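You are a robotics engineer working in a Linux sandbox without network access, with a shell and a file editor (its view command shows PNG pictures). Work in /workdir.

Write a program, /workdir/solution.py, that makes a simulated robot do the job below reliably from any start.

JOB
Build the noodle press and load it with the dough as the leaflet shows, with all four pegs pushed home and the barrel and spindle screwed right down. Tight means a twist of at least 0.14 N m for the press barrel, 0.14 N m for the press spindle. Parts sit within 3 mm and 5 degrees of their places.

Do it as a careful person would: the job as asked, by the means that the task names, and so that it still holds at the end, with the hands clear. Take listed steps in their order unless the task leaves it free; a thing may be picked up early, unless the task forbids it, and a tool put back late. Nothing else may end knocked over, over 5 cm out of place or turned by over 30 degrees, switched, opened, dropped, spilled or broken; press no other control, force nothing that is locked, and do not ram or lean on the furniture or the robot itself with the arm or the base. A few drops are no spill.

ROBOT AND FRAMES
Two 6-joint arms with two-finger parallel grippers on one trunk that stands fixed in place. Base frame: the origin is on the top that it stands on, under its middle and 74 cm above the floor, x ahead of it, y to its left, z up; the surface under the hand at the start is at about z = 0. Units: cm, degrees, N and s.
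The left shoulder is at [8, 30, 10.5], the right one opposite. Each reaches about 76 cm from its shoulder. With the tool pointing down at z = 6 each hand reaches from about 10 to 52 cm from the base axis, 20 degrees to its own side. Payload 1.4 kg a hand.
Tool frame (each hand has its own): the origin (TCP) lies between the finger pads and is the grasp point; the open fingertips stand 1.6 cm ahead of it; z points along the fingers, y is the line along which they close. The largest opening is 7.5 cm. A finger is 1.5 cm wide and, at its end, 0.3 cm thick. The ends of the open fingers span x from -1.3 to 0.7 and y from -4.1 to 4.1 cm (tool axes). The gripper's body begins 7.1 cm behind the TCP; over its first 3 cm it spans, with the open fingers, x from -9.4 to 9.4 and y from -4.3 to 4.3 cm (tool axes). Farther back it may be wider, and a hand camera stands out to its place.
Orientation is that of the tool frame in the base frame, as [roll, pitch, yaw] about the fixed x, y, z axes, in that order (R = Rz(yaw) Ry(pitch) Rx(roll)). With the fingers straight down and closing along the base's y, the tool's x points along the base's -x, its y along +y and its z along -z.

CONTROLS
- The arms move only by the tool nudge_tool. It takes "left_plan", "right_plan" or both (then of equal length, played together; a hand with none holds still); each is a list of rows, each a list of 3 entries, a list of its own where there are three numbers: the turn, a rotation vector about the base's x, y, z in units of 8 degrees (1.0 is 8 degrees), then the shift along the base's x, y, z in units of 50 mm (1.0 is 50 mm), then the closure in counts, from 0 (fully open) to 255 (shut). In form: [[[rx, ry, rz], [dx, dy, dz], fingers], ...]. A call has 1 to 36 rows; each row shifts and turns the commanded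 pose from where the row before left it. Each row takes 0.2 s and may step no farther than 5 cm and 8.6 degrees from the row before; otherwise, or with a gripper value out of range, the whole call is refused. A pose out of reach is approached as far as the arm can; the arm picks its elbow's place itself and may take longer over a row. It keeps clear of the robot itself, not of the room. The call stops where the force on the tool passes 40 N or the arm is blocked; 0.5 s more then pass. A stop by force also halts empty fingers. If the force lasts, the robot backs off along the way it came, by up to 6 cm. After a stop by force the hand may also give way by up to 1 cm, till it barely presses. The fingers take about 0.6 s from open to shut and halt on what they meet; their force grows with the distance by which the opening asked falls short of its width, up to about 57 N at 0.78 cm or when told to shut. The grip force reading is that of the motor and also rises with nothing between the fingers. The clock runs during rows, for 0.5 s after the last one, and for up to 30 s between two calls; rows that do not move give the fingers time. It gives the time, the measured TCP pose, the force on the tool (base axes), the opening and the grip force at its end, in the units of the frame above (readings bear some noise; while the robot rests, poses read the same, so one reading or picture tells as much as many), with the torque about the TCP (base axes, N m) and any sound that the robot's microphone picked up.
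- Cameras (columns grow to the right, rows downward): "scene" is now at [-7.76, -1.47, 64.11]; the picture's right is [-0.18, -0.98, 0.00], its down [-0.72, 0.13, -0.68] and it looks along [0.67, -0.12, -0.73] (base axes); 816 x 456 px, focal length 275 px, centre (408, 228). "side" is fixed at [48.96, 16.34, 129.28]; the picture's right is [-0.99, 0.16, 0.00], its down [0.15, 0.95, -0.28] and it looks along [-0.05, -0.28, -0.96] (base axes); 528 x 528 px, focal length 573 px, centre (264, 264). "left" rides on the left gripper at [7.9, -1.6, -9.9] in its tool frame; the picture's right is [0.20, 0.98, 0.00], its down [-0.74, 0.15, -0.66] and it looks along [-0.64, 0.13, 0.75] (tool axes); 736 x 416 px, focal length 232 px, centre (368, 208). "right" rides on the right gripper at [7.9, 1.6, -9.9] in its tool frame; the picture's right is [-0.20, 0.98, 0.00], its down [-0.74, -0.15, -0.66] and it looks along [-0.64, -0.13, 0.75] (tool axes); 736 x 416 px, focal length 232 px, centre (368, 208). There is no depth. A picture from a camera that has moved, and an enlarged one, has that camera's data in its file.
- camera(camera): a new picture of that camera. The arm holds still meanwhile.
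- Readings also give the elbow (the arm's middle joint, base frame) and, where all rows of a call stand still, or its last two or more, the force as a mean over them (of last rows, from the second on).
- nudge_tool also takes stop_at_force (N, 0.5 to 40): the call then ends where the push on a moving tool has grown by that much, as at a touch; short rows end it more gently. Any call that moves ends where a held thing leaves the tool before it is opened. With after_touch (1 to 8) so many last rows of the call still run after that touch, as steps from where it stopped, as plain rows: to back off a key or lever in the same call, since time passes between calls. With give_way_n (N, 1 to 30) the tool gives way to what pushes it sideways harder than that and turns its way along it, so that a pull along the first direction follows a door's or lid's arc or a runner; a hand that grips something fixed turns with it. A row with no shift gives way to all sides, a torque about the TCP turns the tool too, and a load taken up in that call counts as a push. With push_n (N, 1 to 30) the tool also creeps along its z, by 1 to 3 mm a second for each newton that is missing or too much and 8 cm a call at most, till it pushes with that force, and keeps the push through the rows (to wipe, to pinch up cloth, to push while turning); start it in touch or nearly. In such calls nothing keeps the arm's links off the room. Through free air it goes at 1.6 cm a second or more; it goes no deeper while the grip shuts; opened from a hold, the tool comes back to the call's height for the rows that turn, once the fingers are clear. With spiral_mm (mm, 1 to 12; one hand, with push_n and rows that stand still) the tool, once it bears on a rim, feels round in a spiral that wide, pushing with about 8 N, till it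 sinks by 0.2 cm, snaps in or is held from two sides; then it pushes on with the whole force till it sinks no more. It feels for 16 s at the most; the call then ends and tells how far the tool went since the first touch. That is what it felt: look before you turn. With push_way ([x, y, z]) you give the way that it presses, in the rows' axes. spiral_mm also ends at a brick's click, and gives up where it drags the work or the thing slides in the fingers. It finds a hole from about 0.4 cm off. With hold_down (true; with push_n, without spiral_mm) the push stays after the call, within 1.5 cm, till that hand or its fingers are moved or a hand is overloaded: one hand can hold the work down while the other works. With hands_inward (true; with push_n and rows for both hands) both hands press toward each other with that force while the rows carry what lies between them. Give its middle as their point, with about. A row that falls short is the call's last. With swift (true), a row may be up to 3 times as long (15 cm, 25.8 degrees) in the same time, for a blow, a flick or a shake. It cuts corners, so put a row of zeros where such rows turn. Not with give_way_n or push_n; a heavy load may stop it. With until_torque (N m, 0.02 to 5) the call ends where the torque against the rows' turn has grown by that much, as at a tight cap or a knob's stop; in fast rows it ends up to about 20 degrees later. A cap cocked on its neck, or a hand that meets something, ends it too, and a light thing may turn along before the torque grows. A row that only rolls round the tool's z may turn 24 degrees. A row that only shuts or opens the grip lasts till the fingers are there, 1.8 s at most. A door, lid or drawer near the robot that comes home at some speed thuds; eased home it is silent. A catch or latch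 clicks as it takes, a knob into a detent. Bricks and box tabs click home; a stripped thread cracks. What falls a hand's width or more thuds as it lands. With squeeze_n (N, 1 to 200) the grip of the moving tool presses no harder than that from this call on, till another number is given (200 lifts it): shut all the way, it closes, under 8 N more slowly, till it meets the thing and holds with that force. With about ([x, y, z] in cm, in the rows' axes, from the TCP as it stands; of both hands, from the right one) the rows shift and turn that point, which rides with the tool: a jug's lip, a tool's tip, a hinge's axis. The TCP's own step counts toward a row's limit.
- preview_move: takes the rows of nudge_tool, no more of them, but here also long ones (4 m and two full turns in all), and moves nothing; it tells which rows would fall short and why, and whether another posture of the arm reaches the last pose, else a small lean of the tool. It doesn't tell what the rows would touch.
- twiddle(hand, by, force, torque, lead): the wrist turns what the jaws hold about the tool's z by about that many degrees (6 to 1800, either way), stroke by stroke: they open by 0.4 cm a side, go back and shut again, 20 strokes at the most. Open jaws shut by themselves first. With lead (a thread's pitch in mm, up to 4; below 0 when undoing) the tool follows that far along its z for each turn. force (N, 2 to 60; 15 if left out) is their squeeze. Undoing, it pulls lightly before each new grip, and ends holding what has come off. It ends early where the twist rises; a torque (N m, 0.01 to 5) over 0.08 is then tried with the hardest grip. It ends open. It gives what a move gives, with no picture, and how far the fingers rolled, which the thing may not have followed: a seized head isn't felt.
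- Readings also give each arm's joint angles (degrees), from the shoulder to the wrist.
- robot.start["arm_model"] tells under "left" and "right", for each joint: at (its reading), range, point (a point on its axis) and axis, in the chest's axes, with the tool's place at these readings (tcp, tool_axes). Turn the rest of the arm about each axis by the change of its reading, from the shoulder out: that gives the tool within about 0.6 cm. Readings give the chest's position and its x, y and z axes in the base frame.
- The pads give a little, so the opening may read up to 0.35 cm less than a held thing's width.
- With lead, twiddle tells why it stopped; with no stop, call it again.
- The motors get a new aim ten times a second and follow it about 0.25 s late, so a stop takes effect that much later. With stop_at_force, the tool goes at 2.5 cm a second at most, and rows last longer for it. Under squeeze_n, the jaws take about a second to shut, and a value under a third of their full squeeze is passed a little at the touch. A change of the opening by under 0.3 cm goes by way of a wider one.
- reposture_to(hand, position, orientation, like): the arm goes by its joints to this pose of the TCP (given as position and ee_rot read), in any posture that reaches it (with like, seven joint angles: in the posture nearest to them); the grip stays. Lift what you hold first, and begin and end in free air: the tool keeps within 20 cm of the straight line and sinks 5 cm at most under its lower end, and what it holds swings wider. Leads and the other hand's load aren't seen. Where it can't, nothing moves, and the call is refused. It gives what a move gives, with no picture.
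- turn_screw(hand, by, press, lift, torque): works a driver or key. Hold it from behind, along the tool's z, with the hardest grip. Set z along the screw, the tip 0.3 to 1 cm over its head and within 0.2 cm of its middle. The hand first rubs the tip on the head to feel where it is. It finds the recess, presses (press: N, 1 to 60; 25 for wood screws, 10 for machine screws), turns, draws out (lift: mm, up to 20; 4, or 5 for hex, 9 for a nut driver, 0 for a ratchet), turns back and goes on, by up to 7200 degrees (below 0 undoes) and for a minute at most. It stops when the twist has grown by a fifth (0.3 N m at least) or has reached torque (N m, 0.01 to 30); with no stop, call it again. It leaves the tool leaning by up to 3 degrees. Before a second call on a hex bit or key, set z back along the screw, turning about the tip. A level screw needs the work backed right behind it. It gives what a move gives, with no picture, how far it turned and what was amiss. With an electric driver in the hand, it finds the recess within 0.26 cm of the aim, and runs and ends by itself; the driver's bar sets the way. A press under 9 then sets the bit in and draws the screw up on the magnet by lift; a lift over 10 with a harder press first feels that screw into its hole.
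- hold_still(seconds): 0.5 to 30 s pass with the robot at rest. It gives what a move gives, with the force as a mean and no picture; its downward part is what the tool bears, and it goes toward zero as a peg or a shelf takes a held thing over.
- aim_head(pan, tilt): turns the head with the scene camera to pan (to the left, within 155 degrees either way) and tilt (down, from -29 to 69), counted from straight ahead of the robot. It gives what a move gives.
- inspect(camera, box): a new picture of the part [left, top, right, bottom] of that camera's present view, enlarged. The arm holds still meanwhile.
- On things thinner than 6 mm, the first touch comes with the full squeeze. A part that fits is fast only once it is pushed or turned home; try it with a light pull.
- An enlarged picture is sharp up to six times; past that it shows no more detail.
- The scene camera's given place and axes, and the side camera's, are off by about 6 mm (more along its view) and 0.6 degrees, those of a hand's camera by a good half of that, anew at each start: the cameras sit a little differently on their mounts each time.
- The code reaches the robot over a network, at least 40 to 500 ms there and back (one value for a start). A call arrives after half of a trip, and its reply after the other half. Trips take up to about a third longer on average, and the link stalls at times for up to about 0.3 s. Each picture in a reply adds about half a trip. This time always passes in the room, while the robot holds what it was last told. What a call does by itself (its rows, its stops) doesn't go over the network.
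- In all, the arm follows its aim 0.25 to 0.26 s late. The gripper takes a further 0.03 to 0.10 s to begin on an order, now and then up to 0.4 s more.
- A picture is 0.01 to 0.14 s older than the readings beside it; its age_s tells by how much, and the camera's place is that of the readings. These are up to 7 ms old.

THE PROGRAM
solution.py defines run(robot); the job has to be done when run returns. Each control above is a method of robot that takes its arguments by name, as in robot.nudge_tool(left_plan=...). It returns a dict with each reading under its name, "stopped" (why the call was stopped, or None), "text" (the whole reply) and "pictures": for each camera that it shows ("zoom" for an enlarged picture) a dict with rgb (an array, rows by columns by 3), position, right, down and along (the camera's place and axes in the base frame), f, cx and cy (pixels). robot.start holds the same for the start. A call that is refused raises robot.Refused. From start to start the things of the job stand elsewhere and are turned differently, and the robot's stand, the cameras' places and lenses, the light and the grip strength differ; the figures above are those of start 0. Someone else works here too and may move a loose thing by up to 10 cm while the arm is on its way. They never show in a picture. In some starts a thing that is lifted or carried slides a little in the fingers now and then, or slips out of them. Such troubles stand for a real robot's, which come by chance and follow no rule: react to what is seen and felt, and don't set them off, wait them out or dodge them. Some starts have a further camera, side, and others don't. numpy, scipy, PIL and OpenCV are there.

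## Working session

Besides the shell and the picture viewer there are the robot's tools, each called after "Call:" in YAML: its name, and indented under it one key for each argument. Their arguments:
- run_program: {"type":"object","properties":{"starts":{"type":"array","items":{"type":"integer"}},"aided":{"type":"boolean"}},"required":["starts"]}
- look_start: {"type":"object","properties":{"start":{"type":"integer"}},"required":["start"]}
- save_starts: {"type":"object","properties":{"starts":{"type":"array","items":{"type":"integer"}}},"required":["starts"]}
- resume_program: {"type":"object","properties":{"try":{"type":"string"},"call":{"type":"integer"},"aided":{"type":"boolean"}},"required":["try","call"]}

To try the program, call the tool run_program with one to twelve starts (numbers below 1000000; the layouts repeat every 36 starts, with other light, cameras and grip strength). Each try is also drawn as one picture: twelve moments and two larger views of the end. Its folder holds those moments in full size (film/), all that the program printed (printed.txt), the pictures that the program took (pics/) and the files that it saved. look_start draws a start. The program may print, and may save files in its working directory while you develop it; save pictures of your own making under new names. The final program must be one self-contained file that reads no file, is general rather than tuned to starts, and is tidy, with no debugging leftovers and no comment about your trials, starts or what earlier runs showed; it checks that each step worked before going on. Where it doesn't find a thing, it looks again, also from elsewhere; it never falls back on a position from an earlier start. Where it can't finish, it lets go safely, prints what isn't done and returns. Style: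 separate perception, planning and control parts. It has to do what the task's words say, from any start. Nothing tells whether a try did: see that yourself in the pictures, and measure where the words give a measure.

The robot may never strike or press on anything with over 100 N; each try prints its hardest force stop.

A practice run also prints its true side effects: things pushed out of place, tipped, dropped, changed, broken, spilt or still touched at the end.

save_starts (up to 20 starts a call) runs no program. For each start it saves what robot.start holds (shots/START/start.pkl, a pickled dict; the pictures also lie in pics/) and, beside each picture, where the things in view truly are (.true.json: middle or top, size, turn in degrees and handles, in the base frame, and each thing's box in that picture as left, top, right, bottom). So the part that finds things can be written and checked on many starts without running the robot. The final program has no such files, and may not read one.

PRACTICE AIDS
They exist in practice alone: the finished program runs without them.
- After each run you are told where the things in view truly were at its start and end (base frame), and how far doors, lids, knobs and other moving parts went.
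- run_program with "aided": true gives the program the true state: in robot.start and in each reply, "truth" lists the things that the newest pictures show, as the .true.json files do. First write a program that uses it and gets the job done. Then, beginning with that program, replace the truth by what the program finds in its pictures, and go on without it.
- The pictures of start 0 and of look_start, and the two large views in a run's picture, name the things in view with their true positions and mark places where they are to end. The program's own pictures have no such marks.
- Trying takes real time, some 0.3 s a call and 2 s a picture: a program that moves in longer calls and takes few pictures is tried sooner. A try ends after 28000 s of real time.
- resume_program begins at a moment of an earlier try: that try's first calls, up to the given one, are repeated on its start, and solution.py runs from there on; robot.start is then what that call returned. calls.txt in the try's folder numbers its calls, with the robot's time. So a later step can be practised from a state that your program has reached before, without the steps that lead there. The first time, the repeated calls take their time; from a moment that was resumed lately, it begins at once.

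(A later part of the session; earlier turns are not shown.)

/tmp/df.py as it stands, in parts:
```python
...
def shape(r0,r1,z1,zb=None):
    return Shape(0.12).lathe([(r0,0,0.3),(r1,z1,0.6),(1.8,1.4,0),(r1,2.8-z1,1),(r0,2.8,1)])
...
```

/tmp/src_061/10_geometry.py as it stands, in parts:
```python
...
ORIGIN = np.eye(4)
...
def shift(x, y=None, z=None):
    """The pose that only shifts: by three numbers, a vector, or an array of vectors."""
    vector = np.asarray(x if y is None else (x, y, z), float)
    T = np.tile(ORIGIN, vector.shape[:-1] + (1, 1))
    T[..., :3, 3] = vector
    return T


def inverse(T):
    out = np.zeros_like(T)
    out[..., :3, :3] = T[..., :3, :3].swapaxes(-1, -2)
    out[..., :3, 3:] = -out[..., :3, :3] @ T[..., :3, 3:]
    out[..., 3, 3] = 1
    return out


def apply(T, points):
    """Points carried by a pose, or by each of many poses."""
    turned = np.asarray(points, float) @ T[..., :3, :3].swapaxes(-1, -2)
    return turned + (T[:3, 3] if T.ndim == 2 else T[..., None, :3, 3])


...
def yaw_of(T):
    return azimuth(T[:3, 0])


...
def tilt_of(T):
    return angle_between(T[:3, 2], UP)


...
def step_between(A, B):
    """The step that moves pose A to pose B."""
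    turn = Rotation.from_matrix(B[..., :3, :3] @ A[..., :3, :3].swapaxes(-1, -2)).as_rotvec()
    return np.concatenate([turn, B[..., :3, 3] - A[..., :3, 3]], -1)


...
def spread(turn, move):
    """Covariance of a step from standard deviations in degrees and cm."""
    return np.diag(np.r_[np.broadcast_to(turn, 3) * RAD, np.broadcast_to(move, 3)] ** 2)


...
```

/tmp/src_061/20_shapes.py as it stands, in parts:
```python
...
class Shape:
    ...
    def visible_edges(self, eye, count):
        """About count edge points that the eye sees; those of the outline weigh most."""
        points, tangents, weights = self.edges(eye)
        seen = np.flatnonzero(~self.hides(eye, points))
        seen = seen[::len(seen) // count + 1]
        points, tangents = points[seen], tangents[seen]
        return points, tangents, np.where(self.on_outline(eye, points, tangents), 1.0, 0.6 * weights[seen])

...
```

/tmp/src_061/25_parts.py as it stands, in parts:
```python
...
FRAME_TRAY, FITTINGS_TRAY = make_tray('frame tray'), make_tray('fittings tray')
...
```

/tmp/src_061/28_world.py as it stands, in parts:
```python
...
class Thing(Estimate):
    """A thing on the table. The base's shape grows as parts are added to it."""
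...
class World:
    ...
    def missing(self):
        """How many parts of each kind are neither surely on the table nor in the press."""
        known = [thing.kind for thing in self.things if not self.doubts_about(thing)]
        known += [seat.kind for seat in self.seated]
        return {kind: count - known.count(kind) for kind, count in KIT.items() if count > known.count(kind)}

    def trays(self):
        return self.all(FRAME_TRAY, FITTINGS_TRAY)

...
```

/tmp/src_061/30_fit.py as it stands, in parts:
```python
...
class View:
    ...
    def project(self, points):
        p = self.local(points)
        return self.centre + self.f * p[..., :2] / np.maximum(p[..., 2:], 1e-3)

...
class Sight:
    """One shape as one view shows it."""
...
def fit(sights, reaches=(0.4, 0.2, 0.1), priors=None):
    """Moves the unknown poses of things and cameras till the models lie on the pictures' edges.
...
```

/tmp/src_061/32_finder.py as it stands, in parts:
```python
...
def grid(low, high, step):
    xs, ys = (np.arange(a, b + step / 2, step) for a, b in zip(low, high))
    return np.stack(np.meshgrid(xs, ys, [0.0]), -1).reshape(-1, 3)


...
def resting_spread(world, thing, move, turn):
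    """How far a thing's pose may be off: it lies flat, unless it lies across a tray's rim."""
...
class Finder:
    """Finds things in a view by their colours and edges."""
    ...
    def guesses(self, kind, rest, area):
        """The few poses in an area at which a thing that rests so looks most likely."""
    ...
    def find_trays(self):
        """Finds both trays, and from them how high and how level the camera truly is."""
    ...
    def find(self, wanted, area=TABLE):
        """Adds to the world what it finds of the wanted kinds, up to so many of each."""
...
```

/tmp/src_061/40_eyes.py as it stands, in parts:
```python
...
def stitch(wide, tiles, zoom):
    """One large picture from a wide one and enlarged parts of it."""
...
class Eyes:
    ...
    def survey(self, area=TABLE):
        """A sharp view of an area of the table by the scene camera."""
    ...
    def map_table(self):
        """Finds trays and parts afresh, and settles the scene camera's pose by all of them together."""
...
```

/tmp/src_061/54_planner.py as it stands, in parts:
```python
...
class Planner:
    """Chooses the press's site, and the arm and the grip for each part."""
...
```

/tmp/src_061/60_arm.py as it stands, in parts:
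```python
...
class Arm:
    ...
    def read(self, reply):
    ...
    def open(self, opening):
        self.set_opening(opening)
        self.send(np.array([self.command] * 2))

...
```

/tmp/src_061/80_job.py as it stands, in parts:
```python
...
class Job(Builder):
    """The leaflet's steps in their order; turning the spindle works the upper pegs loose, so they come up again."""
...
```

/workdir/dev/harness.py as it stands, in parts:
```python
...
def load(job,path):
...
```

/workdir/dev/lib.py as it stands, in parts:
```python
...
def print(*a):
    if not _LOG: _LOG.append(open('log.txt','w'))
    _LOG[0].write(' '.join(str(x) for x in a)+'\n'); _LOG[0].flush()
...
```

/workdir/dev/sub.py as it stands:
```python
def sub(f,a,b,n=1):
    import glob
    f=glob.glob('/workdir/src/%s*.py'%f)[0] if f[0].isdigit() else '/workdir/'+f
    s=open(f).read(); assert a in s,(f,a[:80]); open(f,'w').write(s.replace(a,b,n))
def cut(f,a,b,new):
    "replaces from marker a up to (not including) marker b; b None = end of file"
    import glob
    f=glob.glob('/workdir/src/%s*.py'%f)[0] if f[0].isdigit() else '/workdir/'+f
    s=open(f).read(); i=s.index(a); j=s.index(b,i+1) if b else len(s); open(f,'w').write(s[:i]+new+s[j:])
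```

```bash
cd /workdir; export OMP_NUM_THREADS=1; cat src/32_finder.py; cat runs/061_start108/pics/011_zoom.json; cat > /tmp/d108.py <<'E'
import json,glob,pickle,sys
import numpy as np
from PIL import Image
exec(''.join(open(f).read() for f in sorted(glob.glob('/workdir/src/*.py'))))
RUN=sys.argv[1] if len(sys.argv)>1 else '061_start108'
def pic(n):
    f,=glob.glob('/workdir/runs/%s/pics/%03d_*.png'%(RUN,n)); d=json.load(open(f[:-3]+'json')); d['rgb']=np.array(Image.open(f).convert('RGB')); return d
class R:
    start=pickle.load(open('/workdir/shots/0/start.pkl','rb')); Refused=Exception; n=9
    def camera(s,camera): s.n+=1; return {'pictures':{camera:pic(s.n)}}
    def inspect(s,camera,box): s.n+=1; return {'pictures':{'zoom':pic(s.n)}}
job=Job(R())
for a in job.arms: a.q=Planner.PARK
job.eyes.map_table()
for t in job.world.things: print(t.kind.name,np.round(t.T[:3,3],1),round(yaw_of(t.T)),round(tilt_of(t.T)))
print({k.name:v for k,v in job.world.missing().items()})
E
timeout 100 python /tmp/d108.py
```

```text
# ======================================================================
# Perception: finding things
# ======================================================================

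# Mean and spread of log(red / green), log(green / blue) and log(green), against the grey of the table.
COLOURS = {'red wood': ((0.42, 0.33, -0.75), (0.075, 0.12, 0.65)),
           'pale wood': ((0.27, 0.50, -0.2), (0.055, 0.085, 0.6)),
           'tray wood': ((0.16, 0.29, -0.1), (0.04, 0.06, 0.5)),
           'dark wood': ((0.18, 0.09, -1.0), (0.07, 0.09, 0.4)),
           'brass': ((0.33, 1.25, -0.4), (0.16, 0.36, 0.9)),
           'white': ((0.02, 0.05, 0.5), (0.05, 0.09, 0.35)),
           'steel': ((0.0, -0.01, -0.3), (0.04, 0.05, 0.8))}
SHADED_COLOURS = dict(COLOURS, white=((0.02, 0.05, 0.0), (0.1, 0.2, 0.8)))      # the table passes for this white
TABLE = np.array([(-6, -74), (68, 68)])


def grid(low, high, step):
    xs, ys = (np.arange(a, b + step / 2, step) for a, b in zip(low, high))
    return np.stack(np.meshgrid(xs, ys, [0.0]), -1).reshape(-1, 3)


class Colours:
    """How well each pixel of a view matches each material, from 0 to 1."""

    def __init__(self, view, colours):
        self.view, self.colours = view, colours
        self.logs = np.log(cv2.GaussianBlur(view.rgb, (0, 0), 0.8).astype(np.float32) + 4)
        table = grid((5, -55), (66, 55), 1.0)
        table = table[view.inside(view.project(table)) & (view.local(table)[:, 2] > 3)]
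        table = table[~view.covered(table)]
        values = sample(self.logs, view.project(table)[None])[0] if len(table) > 200 else self.logs[::8, ::8]
        values = values.reshape(-1, 3)
        for tolerance in (0.3, 0.1):
            self.grey = np.median(values, 0) if tolerance < 0.2 else np.zeros(3)
            tint = np.ptp(values - self.grey, axis=1)
            values = values[tint <= max(tolerance, np.percentile(tint, 5))]
        self.grey = np.median(values, 0)

    def match(self, colour, points):
        """The match at the pixels of points, given as an array of shape (rows, columns, 3)."""
        pixels = self.view.project(points)
        cells = np.clip(np.round(pixels), 0, self.view.size - 1).astype(int)
        red, green, blue = np.moveaxis(self.logs[cells[..., 1], cells[..., 0]] - self.grey, -1, 0)
        mean, width = self.colours[colour]
        off = sum(((value - m) / w) ** 2 for value, m, w in zip((red - green, green - blue, green), mean, width))
        return np.where(self.view.inside(pixels, 0), 1 / (1 + (off / 5) ** 3), 0.0)


def resting_spread(world, thing, move, turn):
    """How far a thing's pose may be off: it lies flat, unless it lies across a tray's rim."""
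    corners = apply(thing.T, thing.shape.vertices())
    floors = world.floor_at(corners[corners[:, 2] < corners[:, 2].min() + 1.2])
    leans = thing.kind in KIT and (np.ptp(floors) > 0 or 4 < tilt_of(thing.T) < 170)
    tilt, rise = (5.0, 0.35) if leans else (0.15, 0.04)
    if thing.kind.period == 0 and abs(thing.T[2, 2]) > 0.9:
        turn = 0.01
    return spread((tilt, tilt, turn), (move, move, rise))


def edge_on_spread(T, move):
    """How far a post may be off; as it is gripped edge-on, a picture then tells little of its distance and turn."""
    axes = np.kron(np.eye(2), T[:3, :3])
    return axes @ spread((0.15, 0.15, 0.3), (move, 0.04, 0.04)) @ axes.T


class Finder:
    """Finds things in a view by their colours and edges."""

    def __init__(self, view, world, colours=COLOURS):
        self.view, self.world, self.colours = view, world, Colours(view, colours)

    def guesses(self, kind, rest, area):
        """The few poses in an area at which a thing that rests so looks most likely."""
        view, size = self.view, np.ptp(apply(rest, kind.shape.vertices()), axis=0)
        step = float(np.clip(size[:2].min() / 8, 0.4, 0.7)) if kind in KIT else 1.0
        spots = grid(*area, step)
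        leaflet = Obstacles([(LEAFLET, tray.T) for tray in self.world.all(FITTINGS_TRAY)])
        spots = spots[self.world.over_table(spots, 1.5) & (leaflet.gap(spots[:, None] + 3 * UP) > -0.8)]
        spots[:, 2] = self.world.floor_at(spots) * (kind in KIT)
        if kind.bulk < 12:
            spots = np.concatenate([spots] + [apply(T, grid((-11.5, -half), (11.5, half), step))
                                              for T, half in self.world.ledges()])
        middles = spots + UP * size[2] / 2
        around = grid((-1, -1), (1, 1), 1) * size[:2].min() * 0.3
        likely = (self.colours.match(kind.colour, middles[:, None] + around).mean(1) > 0.15)
        spots = spots[likely & (view.local(middles)[:, 2] > 4)]
        spots = spots[~view.covered(spots + UP * size[2] / 2)]
        if kind.period == 0 and abs(rest[2, 2]) > 0.9:
            sight_lines = spots - view.eye
            poses = shift(spots) @ rot_z(np.arctan2(sight_lines[:, 1], sight_lines[:, 0]) / RAD) @ rest
        else:
            pace = min(15.0, 1.5 * step / (size[:2].max() / 2) / RAD)
            span = (0, kind.period if rest is ORIGIN else 360) if kind in KIT else (-130, -50)
            yaws = np.arange(*span, pace)
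            poses = (shift(spots)[:, None] @ rot_z(yaws) @ rest).reshape(-1, 4, 4)
        colour = np.concatenate([self.colours.match(kind.colour, apply(some, kind.core)).mean(1)
                                 for some in np.array_split(poses, len(poses) // 5000 + 1)])
        beside = spots[:, None] + UP * size[2] / 2 + 0.8 * kind.bulk * rot_z(np.arange(0, 360, 45))[:, :3, 0]
        beside = self.colours.match(kind.colour, beside).mean(1).repeat(len(poses) // max(len(spots), 1))
        chosen = np.argsort((kind.bulk < 12) * 0.5 * beside - colour)[:12000]
        chosen = chosen[colour[chosen] > 0.3]
        poses, score = poses[chosen], np.sqrt(colour[chosen])
        eyes = (inverse(poses) @ np.r_[view.eye, 1])[:, :3]
        _, groups = np.unique(np.round(unit(eyes) * 4) @ [1, 10, 100], return_inverse=True)
        for group in np.unique(groups):
            members = np.flatnonzero(groups == group)
            points, tangents, weights = kind.shape.visible_edges(eyes[members].mean(0), 90)
            pixels = view.project(apply(poses[members], points))
            ahead = view.project(apply(poses[members], points + 0.1 * tangents))
            edges = view.edge_map(0.75 * step * view.pixels_per_cm(poses[members[0], :3, 3]))
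            score[members] *= edges.at(pixels, ahead - pixels) @ weights / weights.sum()
        picks = []
        if kind is POST and rest is ORIGIN:
            picks = [tray.T @ slot for tray in self.world.all(FRAME_TRAY) for slot in RACK]
        while len(picks) < 2 + 2 * KIT.get(kind, 1) and len(score) and score.max() > 0.04:
            picks.append(poses[score.argmax()])
            near = np.linalg.norm(poses[:, :3, 3] - picks[-1][:3, 3], axis=1) < 3 * step
            score[near & (np.sum(poses[:, :3, :3] * picks[-1][:3, :3], (1, 2)) > 2)] = 0
        return picks

    def rate(self, thing, others):
        """Lays a thing on the view's edges, and tells how well the view bears it out, from 0 to 1."""
        sight = Sight(self.view, thing.shape, thing, [(other.shape, other) for other in others])
        doubt = resting_spread(self.world, thing, 0.5, min(25, 150 / thing.kind.bulk))
        quality = locate([sight], thing, [doubt, doubt], (0.35, 0.15))
        if thing.kind is SPINDLE:
            quality = find_bar([sight], thing, 0.4)
        self.world.set_on_floor(thing, self.view.eye - thing.centre)
        return quality * self.looks_like(thing, sight)

    def looks_like(self, thing, sight):
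        """Near 1 if enough of the thing is in sight and has its colour."""
        core = apply(thing.T, thing.kind.core)
        seen = self.view.inside(self.view.project(core)) & ~sight.hidden(core)
        if seen.mean() < 0.3:
            return 0.0
        colour = self.colours.match(thing.kind.colour, core[seen]).mean()
        return float(min(1.0, 0.15 + 1.2 * colour) * min(1.0, 0.55 + 0.6 * seen.mean()))

    def shows(self, points, without=None):
        """Which points the view shows, for all that is known to stand in the way."""
        others = [(thing.shape, thing) for thing in self.world.things if thing is not without]
        hidden = Sight(self.view, None, None, others).hidden(points)
        return self.view.inside(self.view.project(points)) & (self.view.local(points)[:, 2] > 3) & ~hidden

    def review(self):
        """Forgets the parts that the view should show and doesn't, and follows those that have shifted."""
        for thing in list(self.world.things):
            if self.shows(apply(thing.T, thing.kind.core), thing).mean() > (0.6 if thing.kind in KIT else 0.2):
                seen = copy.copy(thing)
                if self.rate(seen, [other for other in self.world.things if other is not thing]) < 0.42:
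                    if thing.kind in KIT:
                        self.world.things.remove(thing)
                elif length(seen.centre - thing.centre) > 0.5:
                    thing.T = seen.T

    def find_trays(self):
        """Finds both trays, and from them how high and how level the camera truly is."""
        trays = [Thing(kind, T) for kind, ys in ((FRAME_TRAY, (5, 66)), (FITTINGS_TRAY, (-60, -5)))
                 for T in self.guesses(kind, ORIGIN, np.c_[(24, 50), ys])[:1]]
        for tray in trays:
            tray.cov = resting_spread(self.world, tray, 3, 8)
        self.view.camera.cov = spread(0.7, 0.7)
        qualities = fit([Sight(self.view, tray.shape, tray) for tray in trays], (1.2, 0.8, 0.5, 0.3, 0.15))
        self.view.camera.cov = None
        self.world.things += [Thing(tray.kind, tray.T) for tray, quality in zip(trays, qualities) if quality > 0.4]

    def find(self, wanted, area=TABLE):
        """Adds to the world what it finds of the wanted kinds, up to so many of each."""
        wanted, added = dict(wanted), []
        for lying, good in ((False, 0.54), (True, 0.6)):
            found = []
            for kind in (kind for kind, count in wanted.items() if count > 0):
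                for rest in kind.rests[1:] if lying else kind.rests[:1]:
                    found += [self.world.new_thing(kind, T) for T in self.guesses(kind, rest, area)]
            rated = [(self.rate(thing, self.world.things), thing) for thing in found]
            for score, thing in sorted(rated, key=lambda pair: -pair[0] - 0.004 * pair[1].kind.bulk):
                if score > good - 0.1 and wanted[thing.kind] > 0 and not self.clashes(thing):
                    if self.rate(thing, self.world.things) > good and not self.clashes(thing):
                        self.world.things.append(thing)
                        added.append(thing)
                        wanted[thing.kind] -= not self.world.doubts_about(thing)
        return added

    def clashes(self, thing):
        """Whether a thing would be off the table, inside another, or only another's picture."""
        core, eye = apply(thing.T, thing.kind.core), self.view.eye
        holders = [tray for tray in self.world.all(FITTINGS_TRAY) if thing.kind is SPINDLE and thing.upright()
                   and length(apply(tray.T, SOCKET) - thing.T[:3, 3]) < 1.5]
        for shape, T in self.world.bodies(holders):
            roughly_known = shape in (LEAFLET, FIXTURES)
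            if np.mean(Obstacles([(shape, T)]).gap(core[:, None]) < -0.1) > (0.3 if roughly_known else 0.15):
                return True
        behind = eye + 2 * (core - eye)
        for other in self.world.things:
            if other.kind.colour == thing.kind.colour or (thing.kind is DIE and other.kind in (BED, BEAM, BASE)):
                back = inverse(other.T)
                if other.shape.hides(apply(back, eye), apply(back, behind)).mean() > 0.6:
                    return True
        return False
{"position": [-8.45, -0.01, 62.99], "right": [-0.0012, -1.0, 0.0], "down": [-0.8184, 0.001, -0.5747], "along": [0.5747, -0.0007, -0.8184], "f": 937.2, "cx": 1088.0, "cy": 408.0, "age_s": 0.048}frame tray [39.3 20.3 -0.1] -94 1
fittings tray [ 38.5 -47.4   0. ] -91 1
peg [ 25.  -50.    0.5] 29 0
peg [ 29.3 -43.3   0.5] 50 0
dough [ 34.8 -54.1   0.5] -51 0
die [ 50.3 -24.4   0. ] -22 0
bowl [ 48.4 -42.2   0.5] -36 0
spindle [ 48.7 -65.9  -0. ] -16 1
plunger [ 25.5 -24.7   0.1] -36 1
barrel [ 39.2 -44.9   0.6] -43 1
post [53.6 24.9  1.5] 83 2
post [53.5 15.5  0.6] 83 1
base [58.3 -8.2  0. ] 89 0
beam [41.  19.7  3. ] 87 3
{'bed': 1, 'peg': 2}
```

```bash
cd /workdir; awk '$2>640 && $2<1070' runs/061_start108/calls.txt | awk '{printf "%s:%s:%s ", $1,int($2),substr($4,1,3)}' | cut -c1-3500
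```

```text
259:640:nud 260:641:cam 261:643:nud 262:645:nud 263:647:nud 264:649:nud 265:651:nud 266:658:nud 267:658:cam 268:658:ins 269:660:nud 270:662:nud 271:665:nud 272:667:nud 273:669:nud 274:671:nud 275:672:nud 276:674:nud 277:675:nud 278:677:nud 279:677:cam 280:682:nud 281:685:nud 282:686:cam 283:687:nud 284:689:nud 285:692:nud 286:694:nud 287:701:nud 288:702:cam 289:702:ins 290:704:nud 291:704:cam 292:705:ins 293:707:nud 294:709:nud 295:711:nud 296:712:nud 297:714:nud 298:715:nud 299:717:nud 300:717:cam 301:720:nud 302:725:nud 303:726:cam 304:726:ins 305:726:ins 306:727:ins 307:727:ins 308:727:ins 309:728:ins 310:728:ins 311:728:ins 312:729:ins 313:736:nud 314:736:cam 315:742:nud 316:742:cam 317:746:nud 318:746:cam 319:750:nud 320:754:nud 321:754:cam 322:761:nud 323:761:cam 324:767:nud 325:770:nud 326:770:cam 327:775:nud 328:776:cam 329:781:nud 330:781:cam 331:790:nud 332:792:nud 333:793:cam 334:801:nud 335:803:nud 336:803:cam 337:808:nud 338:808:cam 339:814:nud 340:814:cam 341:821:nud 342:821:cam 343:826:nud 344:831:nud 345:831:cam 346:838:nud 347:838:cam 348:843:nud 349:843:cam 350:848:nud 351:853:nud 352:853:cam 353:859:nud 354:860:cam 355:864:nud 356:864:cam 357:867:nud 358:871:nud 359:871:cam 360:878:nud 361:878:cam 362:884:nud 363:887:nud 364:888:cam 365:893:nud 366:893:cam 367:898:nud 368:899:cam 369:908:nud 370:910:nud 371:910:cam 372:918:nud 373:920:nud 374:920:cam 375:927:nud 376:930:nud 377:930:cam 378:932:nud 379:932:cam 380:935:nud 381:937:nud 382:938:nud 383:947:nud 384:949:nud 385:952:nud 386:955:nud 387:955:cam 388:955:ins 389:956:ins 390:956:ins 391:956:ins 392:957:ins 393:957:ins 394:957:ins 395:958:ins 396:958:ins 397:968:nud 398:968:cam 399:974:nud 400:974:cam 401:978:nud 402:978:cam 403:982:nud 404:986:nud 405:986:cam 406:992:nud 407:993:cam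 408:999:nud 409:1002:nud 410:1002:cam 411:1007:nud 412:1008:cam 413:1013:nud 414:1013:cam 415:1023:nud 416:1025:nud 417:1025:cam 418:1033:nud 419:1035:nud 420:1035:cam 421:1042:nud 422:1042:cam 423:1049:nud 424:1050:cam 425:1056:nud 426:1056:cam 427:1061:nud 428:1065:nud 429:1065:cam 
```

```bash
cd /workdir; export OMP_NUM_THREADS=1; cat >> /tmp/d108.py <<'E'
R.n=9; job=Job(R())
for a in job.arms: a.q=Planner.PARK
view=job.eyes.survey(); T0=view.camera.T.copy()
f=Finder(view,job.world)
for kind,ys in ((FRAME_TRAY,(5,66)),(FITTINGS_TRAY,(-60,-5))):
    print(kind.name,[(np.round(T[:2,3],1).tolist(),round(yaw_of(T))) for T in f.guesses(kind,ORIGIN,np.c_[(24,50),ys])])
f.find_trays()
print('camera',np.round(step_between(T0,view.camera.T)*[57.3,57.3,57.3,1,1,1],2))
for t in job.world.things: print(t.kind.name,np.round(t.T[:3,3],1),round(yaw_of(t.T)))
wide=pic(10); img=stitch(wide,[pic(n) for n in range(11,20)],8/3)['rgb'].copy()
for t in job.world.things:
    pts,_,_=t.shape.visible_edges(apply(inverse(t.T),view.eye),900)
    for p in view.project(apply(t.T,pts)): cv2.circle(img,(int(p[0]),int(p[1])),1,(0,255,0),-1)
Image.fromarray(img[250:900,550:1900]).save('/workdir/pics/a.jpg',quality=90)
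E
timeout 100 python /tmp/d108.py | tail -6
```

```text
{'bed': 1, 'peg': 2}
frame tray [([37.0, 18.0], -94), ([40.0, 19.0], -94), ([47.0, 18.0], -94), ([37.0, 21.0], -89)]
fittings tray [([38.0, -48.0], -89), ([33.0, -47.0], -94), ([41.0, -48.0], -84), ([38.0, -45.0], -84)]
camera [ 1.41 -0.61 -0.1  -0.17 -0.17  1.18]
frame tray [39.5 20.5 -0. ] -95
fittings tray [ 38.6 -47.5   0. ] -91
```

View /workdir/pics/a.jpg

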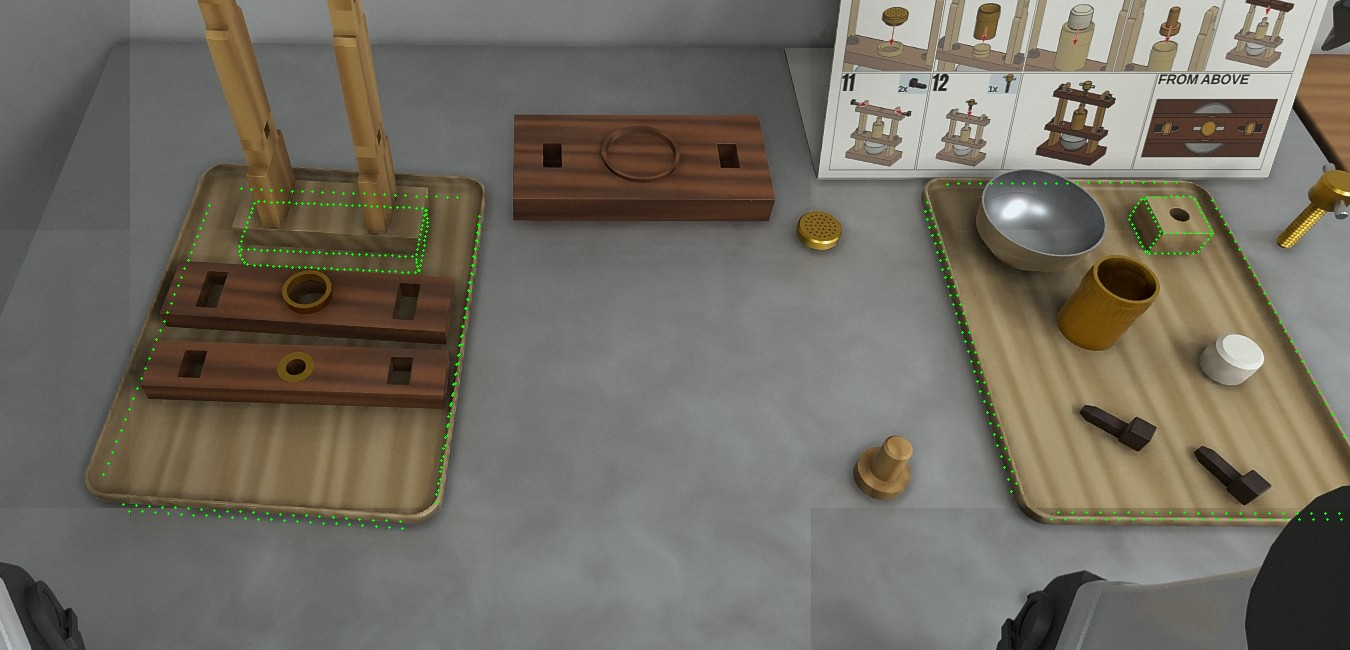

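```bash
cd /workdir; export OMP_NUM_THREADS=1; cat > /tmp/dtr.py <<'E'
import json,glob,pickle,sys,time
import numpy as np
from PIL import Image
exec(''.join(open(f).read() for f in sorted(glob.glob('/workdir/src/*.py'))))
def pic(n):
    f,=glob.glob('/workdir/runs/%s/pics/%03d_*.png'%(RUN,n)); d=json.load(open(f[:-3]+'json')); d['rgb']=np.array(Image.open(f).convert('RGB')); return d
class R:
    start=pickle.load(open('/workdir/shots/0/start.pkl','rb')); Refused=Exception; n=9
    def camera(s,camera): s.n+=1; return {'pictures':{camera:pic(s.n)}}
    def inspect(s,camera,box): s.n+=1; return {'pictures':{'zoom':pic(s.n)}}
for RUN in sys.argv[1:]:
    job=Job(R()); job.robot.n=min(int(f.split('/')[-1][:3]) for f in glob.glob('/workdir/runs/%s/pics/0??_scene.png'%RUN) if '000_' not in f)-1
    for a in job.arms: a.q=Planner.PARK
    view=job.eyes.survey(); T0=view.camera.T.copy(); f=Finder(view,job.world)
    G=[f.guesses(kind,ORIGIN,np.c_[(24,50),ys]) for kind,ys in ((FRAME_TRAY,(5,66)),(FITTINGS_TRAY,(-60,-5)))]
    out=[]; t=time.time()
    for i,blurs in ((0,(1.2,0.8,0.5,0.3,0.15)),(0,(0.5,0.3,0.15)),(1,(1.2,0.8,0.5,0.3,0.15)),(1,(0.5,0.3,0.15)),(2,(0.5,0.3,0.15)),(3,(0.5,0.3,0.15))):
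        view.camera.T=T0; trays=[Thing(FRAME_TRAY,G[0][i]),Thing(FITTINGS_TRAY,G[1][0])]
        for tray in trays: tray.cov=resting_spread(job.world,tray,3,8)
        view.camera.cov=spread(0.7,0.7)
        q=fit([Sight(view,tray.shape,tray) for tray in trays],blurs)
        out.append('%.2f/%.2f(%.1f %.1f z%.1f)'%(q[0],q[1],*trays[0].T[:2,3],view.camera.T[2,3]-T0[2,3]))
    print(RUN[4:],' '.join(out),'%.1fs'%(time.time()-t),flush=True)
E
(timeout 200 python /tmp/dtr.py 061_start10{8,0,1,2,3,4,5,6,7,9} > /tmp/o1 2>&1 & timeout 200 python /tmp/dtr.py $(cd runs; ls -d 057_start*) > /tmp/o2 2>&1; wait); cat /tmp/o1 /tmp/o2
```

```text
start108 0.47/0.68(39.5 20.5 z1.2) 0.40/0.42(37.2 18.4 z-0.3) 0.71/0.73(38.0 18.5 z-0.8) 0.58/0.46(40.1 18.5 z-1.6) 0.39/0.41(47.2 18.9 z1.0) 0.20/0.42(37.0 20.8 z-0.5) 0.3s
start100 0.67/0.78(38.4 45.8 z-0.0) 0.61/0.55(38.4 46.1 z0.8) 0.41/0.77(42.0 45.0 z-1.4) 0.35/0.61(42.8 45.6 z-1.1) 0.48/0.55(29.7 47.5 z0.1) 0.37/0.58(36.1 46.1 z-0.6) 0.2s
start101 0.68/0.79(40.0 53.6 z-0.8) 0.67/0.45(39.5 53.3 z0.5) 0.48/0.78(30.9 54.6 z-0.8) 0.41/0.47(29.6 54.4 z1.6) 0.40/0.44(42.3 53.3 z0.5) 0.36/0.47(46.1 53.4 z2.3) 0.3s
start102 0.70/0.63(36.4 30.1 z1.9) 0.59/0.38(36.6 30.2 z1.6) 0.44/0.66(32.6 30.9 z3.1) 0.44/0.40(32.8 30.8 z2.0) 0.44/0.34(25.2 31.4 z0.7) 0.41/0.40(43.0 28.8 z1.8) 0.3s
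start103 0.52/0.72(34.3 51.2 z-0.2) 0.41/0.72(34.2 50.5 z-0.4) 0.53/0.72(23.9 53.4 z-0.1) 0.39/0.72(24.5 53.3 z-0.1) 0.37/0.72(39.8 50.0 z-0.3) 0.28/0.72(30.5 51.5 z-0.1) 0.2s
start104 0.69/0.64(41.1 32.0 z0.4) 0.38/0.46(40.4 32.1 z1.2) 0.46/0.49(39.9 31.5 z2.1) 0.47/0.48(42.9 31.6 z0.4) 0.38/0.47(32.1 33.5 z1.3) 0.36/0.47(47.4 30.4 z0.8) 0.3s
Traceback (most recent call last):
  File "/tmp/dtr.py", line 14, in <module>
    view=job.eyes.survey(); T0=view.camera.T.copy(); f=Finder(view,job.world)
  File "<string>", line 1597, in survey
  File "<string>", line 1581, in enlarged
  File "/tmp/dtr.py", line 10, in inspect
    def inspect(s,camera,box): s.n+=1; return {'pictures':{'zoom':pic(s.n)}}
                                                                  ~~~^^^^^
  File "/tmp/dtr.py", line 6, in pic
    f,=glob.glob('/workdir/runs/%s/pics/%03d_*.png'%(RUN,n)); d=json.load(open(f[:-3]+'json')); d['rgb']=np.array(Image.open(f).convert('RGB')); return d
    ^^
ValueError: not enough values to unpack (expected 1, got 0)
start26 0.66/0.78(40.3 47.9 z-0.3) 0.55/0.59(39.3 47.6 z1.2) 0.40/0.78(47.5 46.0 z-0.7) 0.30/0.58(46.8 46.6 z0.7) 0.37/0.56(37.0 48.1 z-0.8) 0.43/0.65(27.2 48.5 z0.4) 0.3s
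start27 0.64/0.74(42.5 60.1 z0.4) 0.62/0.70(42.4 60.0 z0.4) 0.28/0.73(42.4 58.2 z0.4) 0.25/0.71(41.3 56.9 z0.4) 0.29/0.70(35.8 58.4 z0.3) 0.39/0.69(32.7 59.0 z0.4) 0.2s
start28 0.69/0.77(38.5 46.8 z1.1) 0.46/0.65(38.0 45.7 z-0.3) 0.49/0.77(35.7 47.2 z0.9) 0.47/0.66(35.6 47.0 z-0.8) 0.44/0.65(28.6 48.0 z-0.8) 0.34/0.65(41.0 45.1 z-0.5) 0.3s
start29 0.64/0.78(39.3 53.7 z0.1) 0.53/0.78(39.6 53.2 z-0.5) 0.50/0.78(37.0 54.0 z-0.1) 0.37/0.78(36.2 52.6 z-0.0) 0.28/0.77(36.9 55.3 z0.2) 0.37/0.78(46.5 53.0 z-0.1) 0.2s
start30 0.70/0.79(37.9 32.0 z0.7) 0.68/0.66(37.8 32.4 z0.1) 0.49/0.79(35.0 32.1 z0.7) 0.42/0.67(34.2 31.1 z-0.6) 0.41/0.67(28.4 31.9 z-0.5) 0.33/0.67(43.7 30.9 z0.4) 0.2s
start31 0.45/0.66(31.8 51.0 z0.1) 0.46/0.59(32.4 49.1 z0.2) 0.36/0.72(29.1 51.3 z-1.3) 0.24/0.60(29.5 50.6 z0.5) 0.33/0.61(38.3 49.5 z0.7) 0.24/0.60(42.9 48.2 z0.8) 0.3s
start32 0.64/0.77(40.0 33.4 z0.3) 0.67/0.66(40.0 33.8 z-0.1) 0.47/0.77(37.5 33.6 z0.3) 0.46/0.66(37.3 33.8 z-0.3) 0.41/0.66(47.0 32.5 z0.0) 0.45/0.66(30.6 34.8 z-0.3) 0.3s
start33 0.72/0.75(34.9 39.8 z0.3) 0.61/0.69(34.6 38.9 z-0.0) 0.59/0.75(32.5 39.9 z0.2) 0.35/0.67(30.8 39.4 z0.6) 0.45/0.74(42.0 39.3 z0.2) 0.37/0.74(25.8 40.6 z0.2) 0.3s
start34 0.53/0.66(30.8 45.5 z0.1) 0.49/0.51(32.7 46.3 z0.4) 0.64/0.66(33.2 45.4 z0.2) 0.34/0.52(36.7 46.8 z0.2) 0.41/0.52(42.4 46.1 z0.1) 0.27/0.53(33.6 44.4 z1.0) 0.2s
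start35 0.66/0.77(38.7 49.6 z0.5) 0.54/0.78(38.8 49.1 z0.2) 0.42/0.77(45.3 48.1 z0.7) 0.33/0.78(44.5 47.0 z0.2) 0.50/0.77(28.9 50.7 z0.6) 0.34/0.78(35.0 48.3 z0.6) 0.2s
```

```bash
cd /workdir; export OMP_NUM_THREADS=1; cat > /tmp/e.py <<'E'
exec(open('/workdir/dev/sub.py').read())
cut('32','    def find_trays(self):','    def find(self, wanted','''    def fit_trays(self, guesses, camera):
        """Lays trays and camera on the view's edges from these poses; gives how well each tray fits, and the poses."""
        trays = [Thing(tray.kind, tray.T) for tray in guesses]
        for tray in trays:
            tray.cov = resting_spread(self.world, tray, 3, 8)
        self.view.camera.T, self.view.camera.cov = camera, spread(0.7, 0.7)
        qualities = fit([Sight(self.view, tray.shape, tray) for tray in trays], (1.2, 0.8, 0.5, 0.3, 0.15))
        self.view.camera.cov = None
        return qualities, trays, self.view.camera.T

    def find_trays(self):
        """Finds both trays, and from them how high and how level the camera truly is.

        The boards on a tray pass for its edges, so each tray is also tried from beside its first guess."""
        guesses = [Thing(kind, T) for kind, ys in ((FRAME_TRAY, (5, 66)), (FITTINGS_TRAY, (-60, -5)))
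                   for T in self.guesses(kind, ORIGIN, np.c_[(24, 50), ys])[:1]]
        camera = self.view.camera.T
        best = self.fit_trays(guesses, camera)
        for tray in guesses:
            first = kept = tray.T
            for offset in grid((-3, -1.5), (3, 1.5), 1.5):
                tray.T = shift(offset) @ first
                trial = self.fit_trays(guesses, camera)
                if sum(trial[0]) > sum(best[0]) + 0.03:
                    best, kept = trial, tray.T
            tray.T = kept
        qualities, trays, self.view.camera.T = best
        self.world.things += [Thing(tray.kind, tray.T) for tray, quality in zip(trays, qualities) if quality > 0.4]

''')
E
python /tmp/e.py; grep -n "def find" src/32_finder.py; cat > /tmp/dtr2.py <<'E'
import json,glob,pickle,sys,time
import numpy as np
from PIL import Image
def load(d):
    g={}; exec(''.join(open(f).read() for f in sorted(glob.glob(d+'/*.py'))),g); return g
OLD,NEW=load('/tmp/src_061'),load('/workdir/src')
def pic(n):
    f,=glob.glob('/workdir/runs/%s/pics/%03d_*.png'%(RUN,n)); d=json.load(open(f[:-3]+'json')); d['rgb']=np.array(Image.open(f).convert('RGB')); return d
class R:
    start=pickle.load(open('/workdir/shots/0/start.pkl','rb')); Refused=Exception; n=9
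    def camera(s,camera): s.n+=1; return {'pictures':{camera:pic(s.n)}}
    def inspect(s,camera,box):
        if glob.glob('/workdir/runs/%s/pics/%03d_zoom.png'%(RUN,s.n+1)): s.n+=1
        return {'pictures':{'zoom':pic(s.n)}}
for RUN in sys.argv[1:]:
    out=[]; last=None
    for g in (OLD,NEW):
        job=g['Job'](R()); job.robot.n=min(int(f.split('/')[-1][:3]) for f in glob.glob('/workdir/runs/%s/pics/0??_scene.png'%RUN) if '000_' not in f)-1
        for a in job.arms: a.q=g['Planner'].PARK
        n0=job.robot.n; view=job.eyes.survey(); t=time.time(); g['Finder'](view,job.world).find_trays(); dt=time.time()-t
        now=np.array([x.T[:2,3] for x in job.world.things])
        out.append(' '.join('(%.1f %.1f)'%tuple(p) for p in now))
    same=out[0]==out[1]
    print(RUN[4:],'same' if same else out,'%.1fs'%dt,flush=True)
    if not same:
        for g in (OLD,NEW):
            job=g['Job'](R()); job.robot.n=n0
            for a in job.arms: a.q=g['Planner'].PARK
            job.eyes.map_table()
            print('    ',' '.join('%s(%.1f %.1f %.1f)'%(x.kind.name,*x.T[:3,3]) for x in job.world.things if x.kind.bulk>12),{k.name:v for k,v in job.world.missing().items()},flush=True)
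E
(timeout 280 python /tmp/dtr2.py 061_start10{8,0,1,2,3,4,5,6,7,9} $(cd runs; ls -d 058_start* 054_start*) > /tmp/o1 2>&1 & timeout 280 python /tmp/dtr2.py $(cd runs; ls -d 057_start* 053_start*) > /tmp/o2 2>&1; wait); cat /tmp/o1 /tmp/o2
```

```text
169:    def find_trays(self):
188:    def find(self, wanted, area=TABLE):
start108 ['(39.5 20.5) (38.6 -47.5)', '(37.9 18.6) (36.9 -48.1)'] 2.0s
     frame tray(39.3 20.3 -0.1) fittings tray(38.5 -47.4 0.0) bowl(48.4 -42.2 0.5) post(53.6 24.9 1.5) post(53.5 15.5 0.6) base(58.3 -8.2 0.0) beam(41.0 19.7 3.0) {'bed': 1, 'peg': 2}
     frame tray(37.9 18.5 -0.0) fittings tray(37.0 -48.2 0.0) base(55.3 -9.7 0.0) bed(39.3 18.3 0.5) beam(32.1 18.2 0.5) post(48.5 13.2 0.6) post(49.2 22.2 0.6) bowl(46.7 -42.8 0.4) {'peg': 2}
start100 same 2.1s
start101 same 1.9s
start102 ['(36.4 30.1) (36.5 -39.3)', '(37.4 30.5) (36.9 -38.2)'] 2.1s
     frame tray(36.9 30.2 0.0) fittings tray(36.7 -38.9 0.0) post(47.0 24.1 0.6) post(48.4 32.9 0.5) beam(29.6 31.5 0.5) bed(38.5 30.1 0.5) bowl(46.3 -33.6 0.5) base(26.4 -5.0 0.3) {'peg': 1}
     frame tray(37.5 30.5 0.0) fittings tray(37.0 -38.3 0.1) post(47.7 24.4 0.6) bed(39.1 30.4 0.4) post(49.0 33.3 0.6) base(27.0 -4.5 -0.0) beam(30.2 31.7 0.4) bowl(46.6 -33.0 0.4) {'peg': 1}
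start103 ['(34.3 51.2) (32.7 -12.3)', '(32.9 51.4) (32.6 -12.4)'] 1.9s
     frame tray(34.3 51.2 -0.0) fittings tray(32.6 -12.4 0.0) post(44.2 44.6 0.6) bed(34.4 51.1 0.5) base(26.4 21.7 0.0) beam(25.6 52.8 0.5) bowl(40.8 -4.9 0.5) post(45.9 53.4 0.6) {}
     frame tray(32.9 51.4 0.0) fittings tray(32.5 -12.5 0.0) post(42.8 44.8 0.6) base(26.3 21.7 0.0) beam(25.5 52.8 0.5) bed(34.4 51.1 0.5) bowl(40.7 -4.9 0.5) post(44.5 53.6 0.6) {}
start104 ['(41.1 32.0) (37.3 -37.7)', '(41.1 31.9) (37.1 -37.8)'] 2.1s
     frame tray(41.2 32.1 0.0) fittings tray(37.2 -37.8 0.1) post(51.4 26.0 0.6) base(31.4 -6.4 -0.0) post(52.7 34.9 0.7) bed(42.8 31.9 0.5) beam(33.8 33.2 0.4) bowl(46.6 -33.8 0.4) {'peg': 2}
     frame tray(41.2 31.9 0.0) fittings tray(37.2 -37.9 0.1) post(51.4 25.9 0.6) base(31.4 -6.5 -0.0) post(52.7 34.8 0.6) bed(42.8 31.8 0.4) beam(33.8 33.1 0.4) bowl(46.6 -33.9 0.4) {'peg': 2}
start105 same 2.1s
start106 ['(33.8 -22.8)', '(35.2 45.2) (32.5 -22.8)'] 2.0s
     fittings tray(33.5 -22.8 0.0) base(30.2 17.9 0.2) beam(28.7 46.3 0.1) bed(37.8 45.8 0.2) bowl(31.4 -13.7 0.5) post(47.2 40.8 0.2) post(47.9 50.0 0.2) {}
     frame tray(35.1 45.2 0.0) fittings tray(32.5 -22.9 0.0) post(45.8 40.1 0.6) bed(36.7 45.2 0.4) base(29.5 17.7 -0.1) post(46.4 49.1 0.6) beam(27.7 45.8 0.4) bowl(30.6 -13.8 0.5) {}
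start107 same 1.7s
start109 same 1.7s
start41 same 1.6s
start44 same 1.7s
start46 ['(37.8 -17.7)', '(37.0 51.6) (37.6 -18.2)'] 1.9s
     fittings tray(37.7 -17.9 0.1) base(59.5 24.4 0.1) bed(39.1 52.7 0.2) beam(30.0 52.6 0.1) post(49.0 57.6 0.0) post(48.9 48.3 0.2) bowl(38.4 5.2 -0.1) {}
     frame tray(36.9 51.7 -0.0) fittings tray(37.6 -18.3 0.1) post(47.9 56.4 0.6) base(59.3 24.1 -0.1) beam(29.4 51.8 0.4) bed(38.5 51.8 0.4) post(48.0 47.4 0.6) bowl(38.1 4.9 -0.1) {}
start47 ['(33.4 54.8) (35.5 -13.1)', '(34.7 55.0) (37.5 -12.5)'] 2.1s
     frame tray(34.4 55.0 0.0) fittings tray(36.3 -12.9 0.0) bed(28.0 57.8 1.1) beam(32.1 31.4 -0.1) post(45.7 51.2 0.6) base(31.4 15.9 0.4) bowl(45.2 -7.3 0.4) post(45.1 60.2 0.6) {}
     frame tray(34.9 55.1 -0.0) fittings tray(37.5 -12.6 0.0) beam(33.6 31.6 -0.1) base(33.2 16.2 -0.0) post(46.2 51.5 0.6) bed(29.8 58.3 0.4) bowl(47.0 -6.9 0.4) post(45.5 60.5 0.6) {}
start48 same 1.9s
start51 same 2.0s
start55 same 2.2s
start61 same 2.1s
start63 ['(44.5 59.7) (39.6 -12.5)', '(44.4 59.2) (38.4 -12.9)'] 1.8s
     frame tray(43.7 59.6 -0.0) fittings tray(39.3 -12.8 0.0) bed(46.9 59.8 0.6) base(35.3 21.6 -0.0) post(55.1 56.1 0.4) beam(28.6 37.1 0.0) bowl(49.0 -7.3 0.5) post(56.2 65.1 0.5) {}
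     frame tray(44.3 59.2 -0.0) fittings tray(38.4 -13.0 0.0) beam(27.7 37.0 -0.0) bed(45.8 59.4 0.5) base(34.3 21.4 0.0) post(55.6 55.5 0.5) bowl(48.0 -7.6 0.4) post(54.9 64.5 0.6) {}
start64 same 2.0s
start67 ['(32.4 51.6) (31.5 -12.6)', '(31.7 50.8) (31.8 -12.8)'] 1.9s
     frame tray(32.2 51.5 -0.0) fittings tray(31.5 -12.7 0.0) beam(24.2 52.8 0.5) bed(33.1 51.1 0.6) base(25.1 21.5 0.2) post(41.7 44.3 0.6) post(44.0 53.0 0.6) bowl(39.7 -5.0 0.5) {}
start39 same 2.0s
start41 same 2.1s
start42 same 2.1s
start45 ['(40.5 45.5) (37.3 -23.1)', '(40.8 45.2) (37.2 -23.4)'] 1.8s
     frame tray(40.7 45.3 -0.0) fittings tray(37.3 -23.4 0.0) post(50.1 38.1 0.5) base(40.5 14.7 0.0) bed(42.1 44.9 0.5) beam(33.3 47.4 0.5) post(52.5 46.7 0.5) bowl(48.2 -15.5 0.4) {}
     frame tray(40.8 45.2 -0.0) fittings tray(37.2 -23.5 0.1) post(50.2 37.9 0.5) base(40.6 14.5 0.0) post(52.6 46.5 0.5) bed(42.2 44.7 0.5) beam(33.5 47.2 0.5) bowl(48.2 -15.7 0.4) {}
start47 ['(36.1 -12.7)', '(35.1 55.1) (37.7 -12.5)'] 2.2s
     fittings tray(36.7 -12.7 0.0) bed(29.0 58.4 0.3) base(32.0 16.0 0.1) beam(32.4 31.3 0.2) post(45.6 51.7 0.1) bowl(45.7 -7.1 0.4) post(44.9 60.7 0.0) {}
     frame tray(35.1 55.1 -0.0) fittings tray(37.7 -12.6 0.0) beam(33.8 31.6 -0.1) base(33.3 16.2 -0.0) post(46.4 51.6 0.6) bed(30.1 58.5 0.3) bowl(47.2 -6.9 0.4) post(45.7 60.5 0.6) {}
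start50 ['(36.7 28.4) (38.2 -36.5)', '(36.2 27.2) (37.2 -37.0)'] 2.2s
     frame tray(36.0 27.8 -0.1) fittings tray(37.8 -36.8 0.0) bowl(48.4 -29.6 0.5) beam(19.8 11.5 0.2) post(46.8 22.7 0.4) post(47.3 31.7 0.4) base(35.8 -9.1 0.4) bed(38.3 27.7 0.7) {'peg': 1}
     frame tray(36.1 27.2 -0.0) fittings tray(37.0 -37.2 0.1) beam(19.2 11.0 -0.0) base(35.3 -9.6 0.0) post(46.8 22.0 0.5) post(47.3 31.0 0.6) bed(37.5 27.0 0.5) bowl(47.7 -29.9 0.4) {'peg': 1}
start54 ['(33.9 34.7) (31.6 -34.3)', '(35.9 35.0) (31.9 -33.0)'] 2.1s
     frame tray(34.3 34.6 0.0) fittings tray(31.9 -34.0 -0.1) bed(36.4 34.1 0.5) base(39.6 2.3 0.2) post(43.8 27.6 0.6) bowl(41.3 -28.7 0.5) post(46.0 36.3 0.5) beam(27.6 36.4 0.5) {'dough': 1, 'peg': 1}
     frame tray(35.8 35.0 -0.0) fittings tray(31.8 -33.1 0.1) post(45.4 27.9 0.5) base(40.4 2.9 -0.0) bed(37.2 34.6 0.5) post(47.6 36.6 0.6) beam(28.5 36.8 0.5) bowl(41.5 -27.8 0.4) {'dough': 1, 'peg': 1}
start55 same 2.4s
start56 ['(41.7 14.4) (39.1 -47.7)', '(41.2 14.1) (37.8 -47.5)'] 2.1s
     frame tray(41.4 14.3 -0.1) fittings tray(39.0 -47.9 0.0) base(50.0 -11.1 0.2) post(51.1 7.5 0.4) beam(34.7 15.7 0.6) bed(43.6 13.7 0.7) post(53.1 16.2 0.4) bowl(48.6 -42.4 0.4) {'peg': 2}
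     frame tray(41.1 14.1 0.0) fittings tray(37.7 -47.7 0.0) base(48.9 -11.1 0.0) post(50.7 7.2 0.7) bed(42.6 13.6 0.5) beam(33.8 15.7 0.5) post(52.8 15.9 0.6) bowl(47.4 -42.2 0.4) {'peg': 2}
start61 same 1.9s
start26 same 2.2s
start27 same 2.0s
start28 same 2.0s
start29 same 2.0s
start30 same 1.9s
start31 ['(31.8 51.0) (30.9 -12.9)', '(30.8 50.8) (31.5 -12.9)'] 2.0s
     frame tray(32.1 50.9 0.0) fittings tray(31.2 -13.0 0.0) bed(32.2 50.8 0.5) post(42.0 44.4 0.6) beam(23.3 52.5 0.5) bowl(39.3 -5.2 0.5) base(24.5 21.2 0.2) post(43.7 53.3 0.6) {}
     frame tray(30.9 50.9 0.0) fittings tray(31.5 -13.0 0.0) base(24.8 21.1 0.0) post(40.9 44.4 0.6) bed(32.4 50.6 0.4) beam(23.5 52.2 0.5) bowl(39.6 -5.3 0.5) post(42.5 53.3 0.6) {}
start32 same 1.9s
start33 same 1.9s
start34 ['(30.8 45.5) (31.3 -23.1)', '(34.4 45.6) (31.9 -22.4)'] 2.1s
     frame tray(31.1 45.5 0.0) fittings tray(31.5 -23.0 -0.0) bed(35.1 45.3 0.5) beam(26.1 45.9 0.5) base(27.9 17.8 0.2) post(44.7 49.1 0.6) post(44.3 40.2 0.6) bowl(29.4 -14.0 0.5) {}
     frame tray(34.4 45.6 -0.0) fittings tray(31.9 -22.5 0.1) bed(35.9 45.6 0.5) base(28.6 18.1 -0.0) beam(26.8 46.1 0.4) post(45.6 49.5 0.6) post(45.1 40.6 0.5) bowl(29.8 -13.5 0.5) {}
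start35 same 2.1s
```

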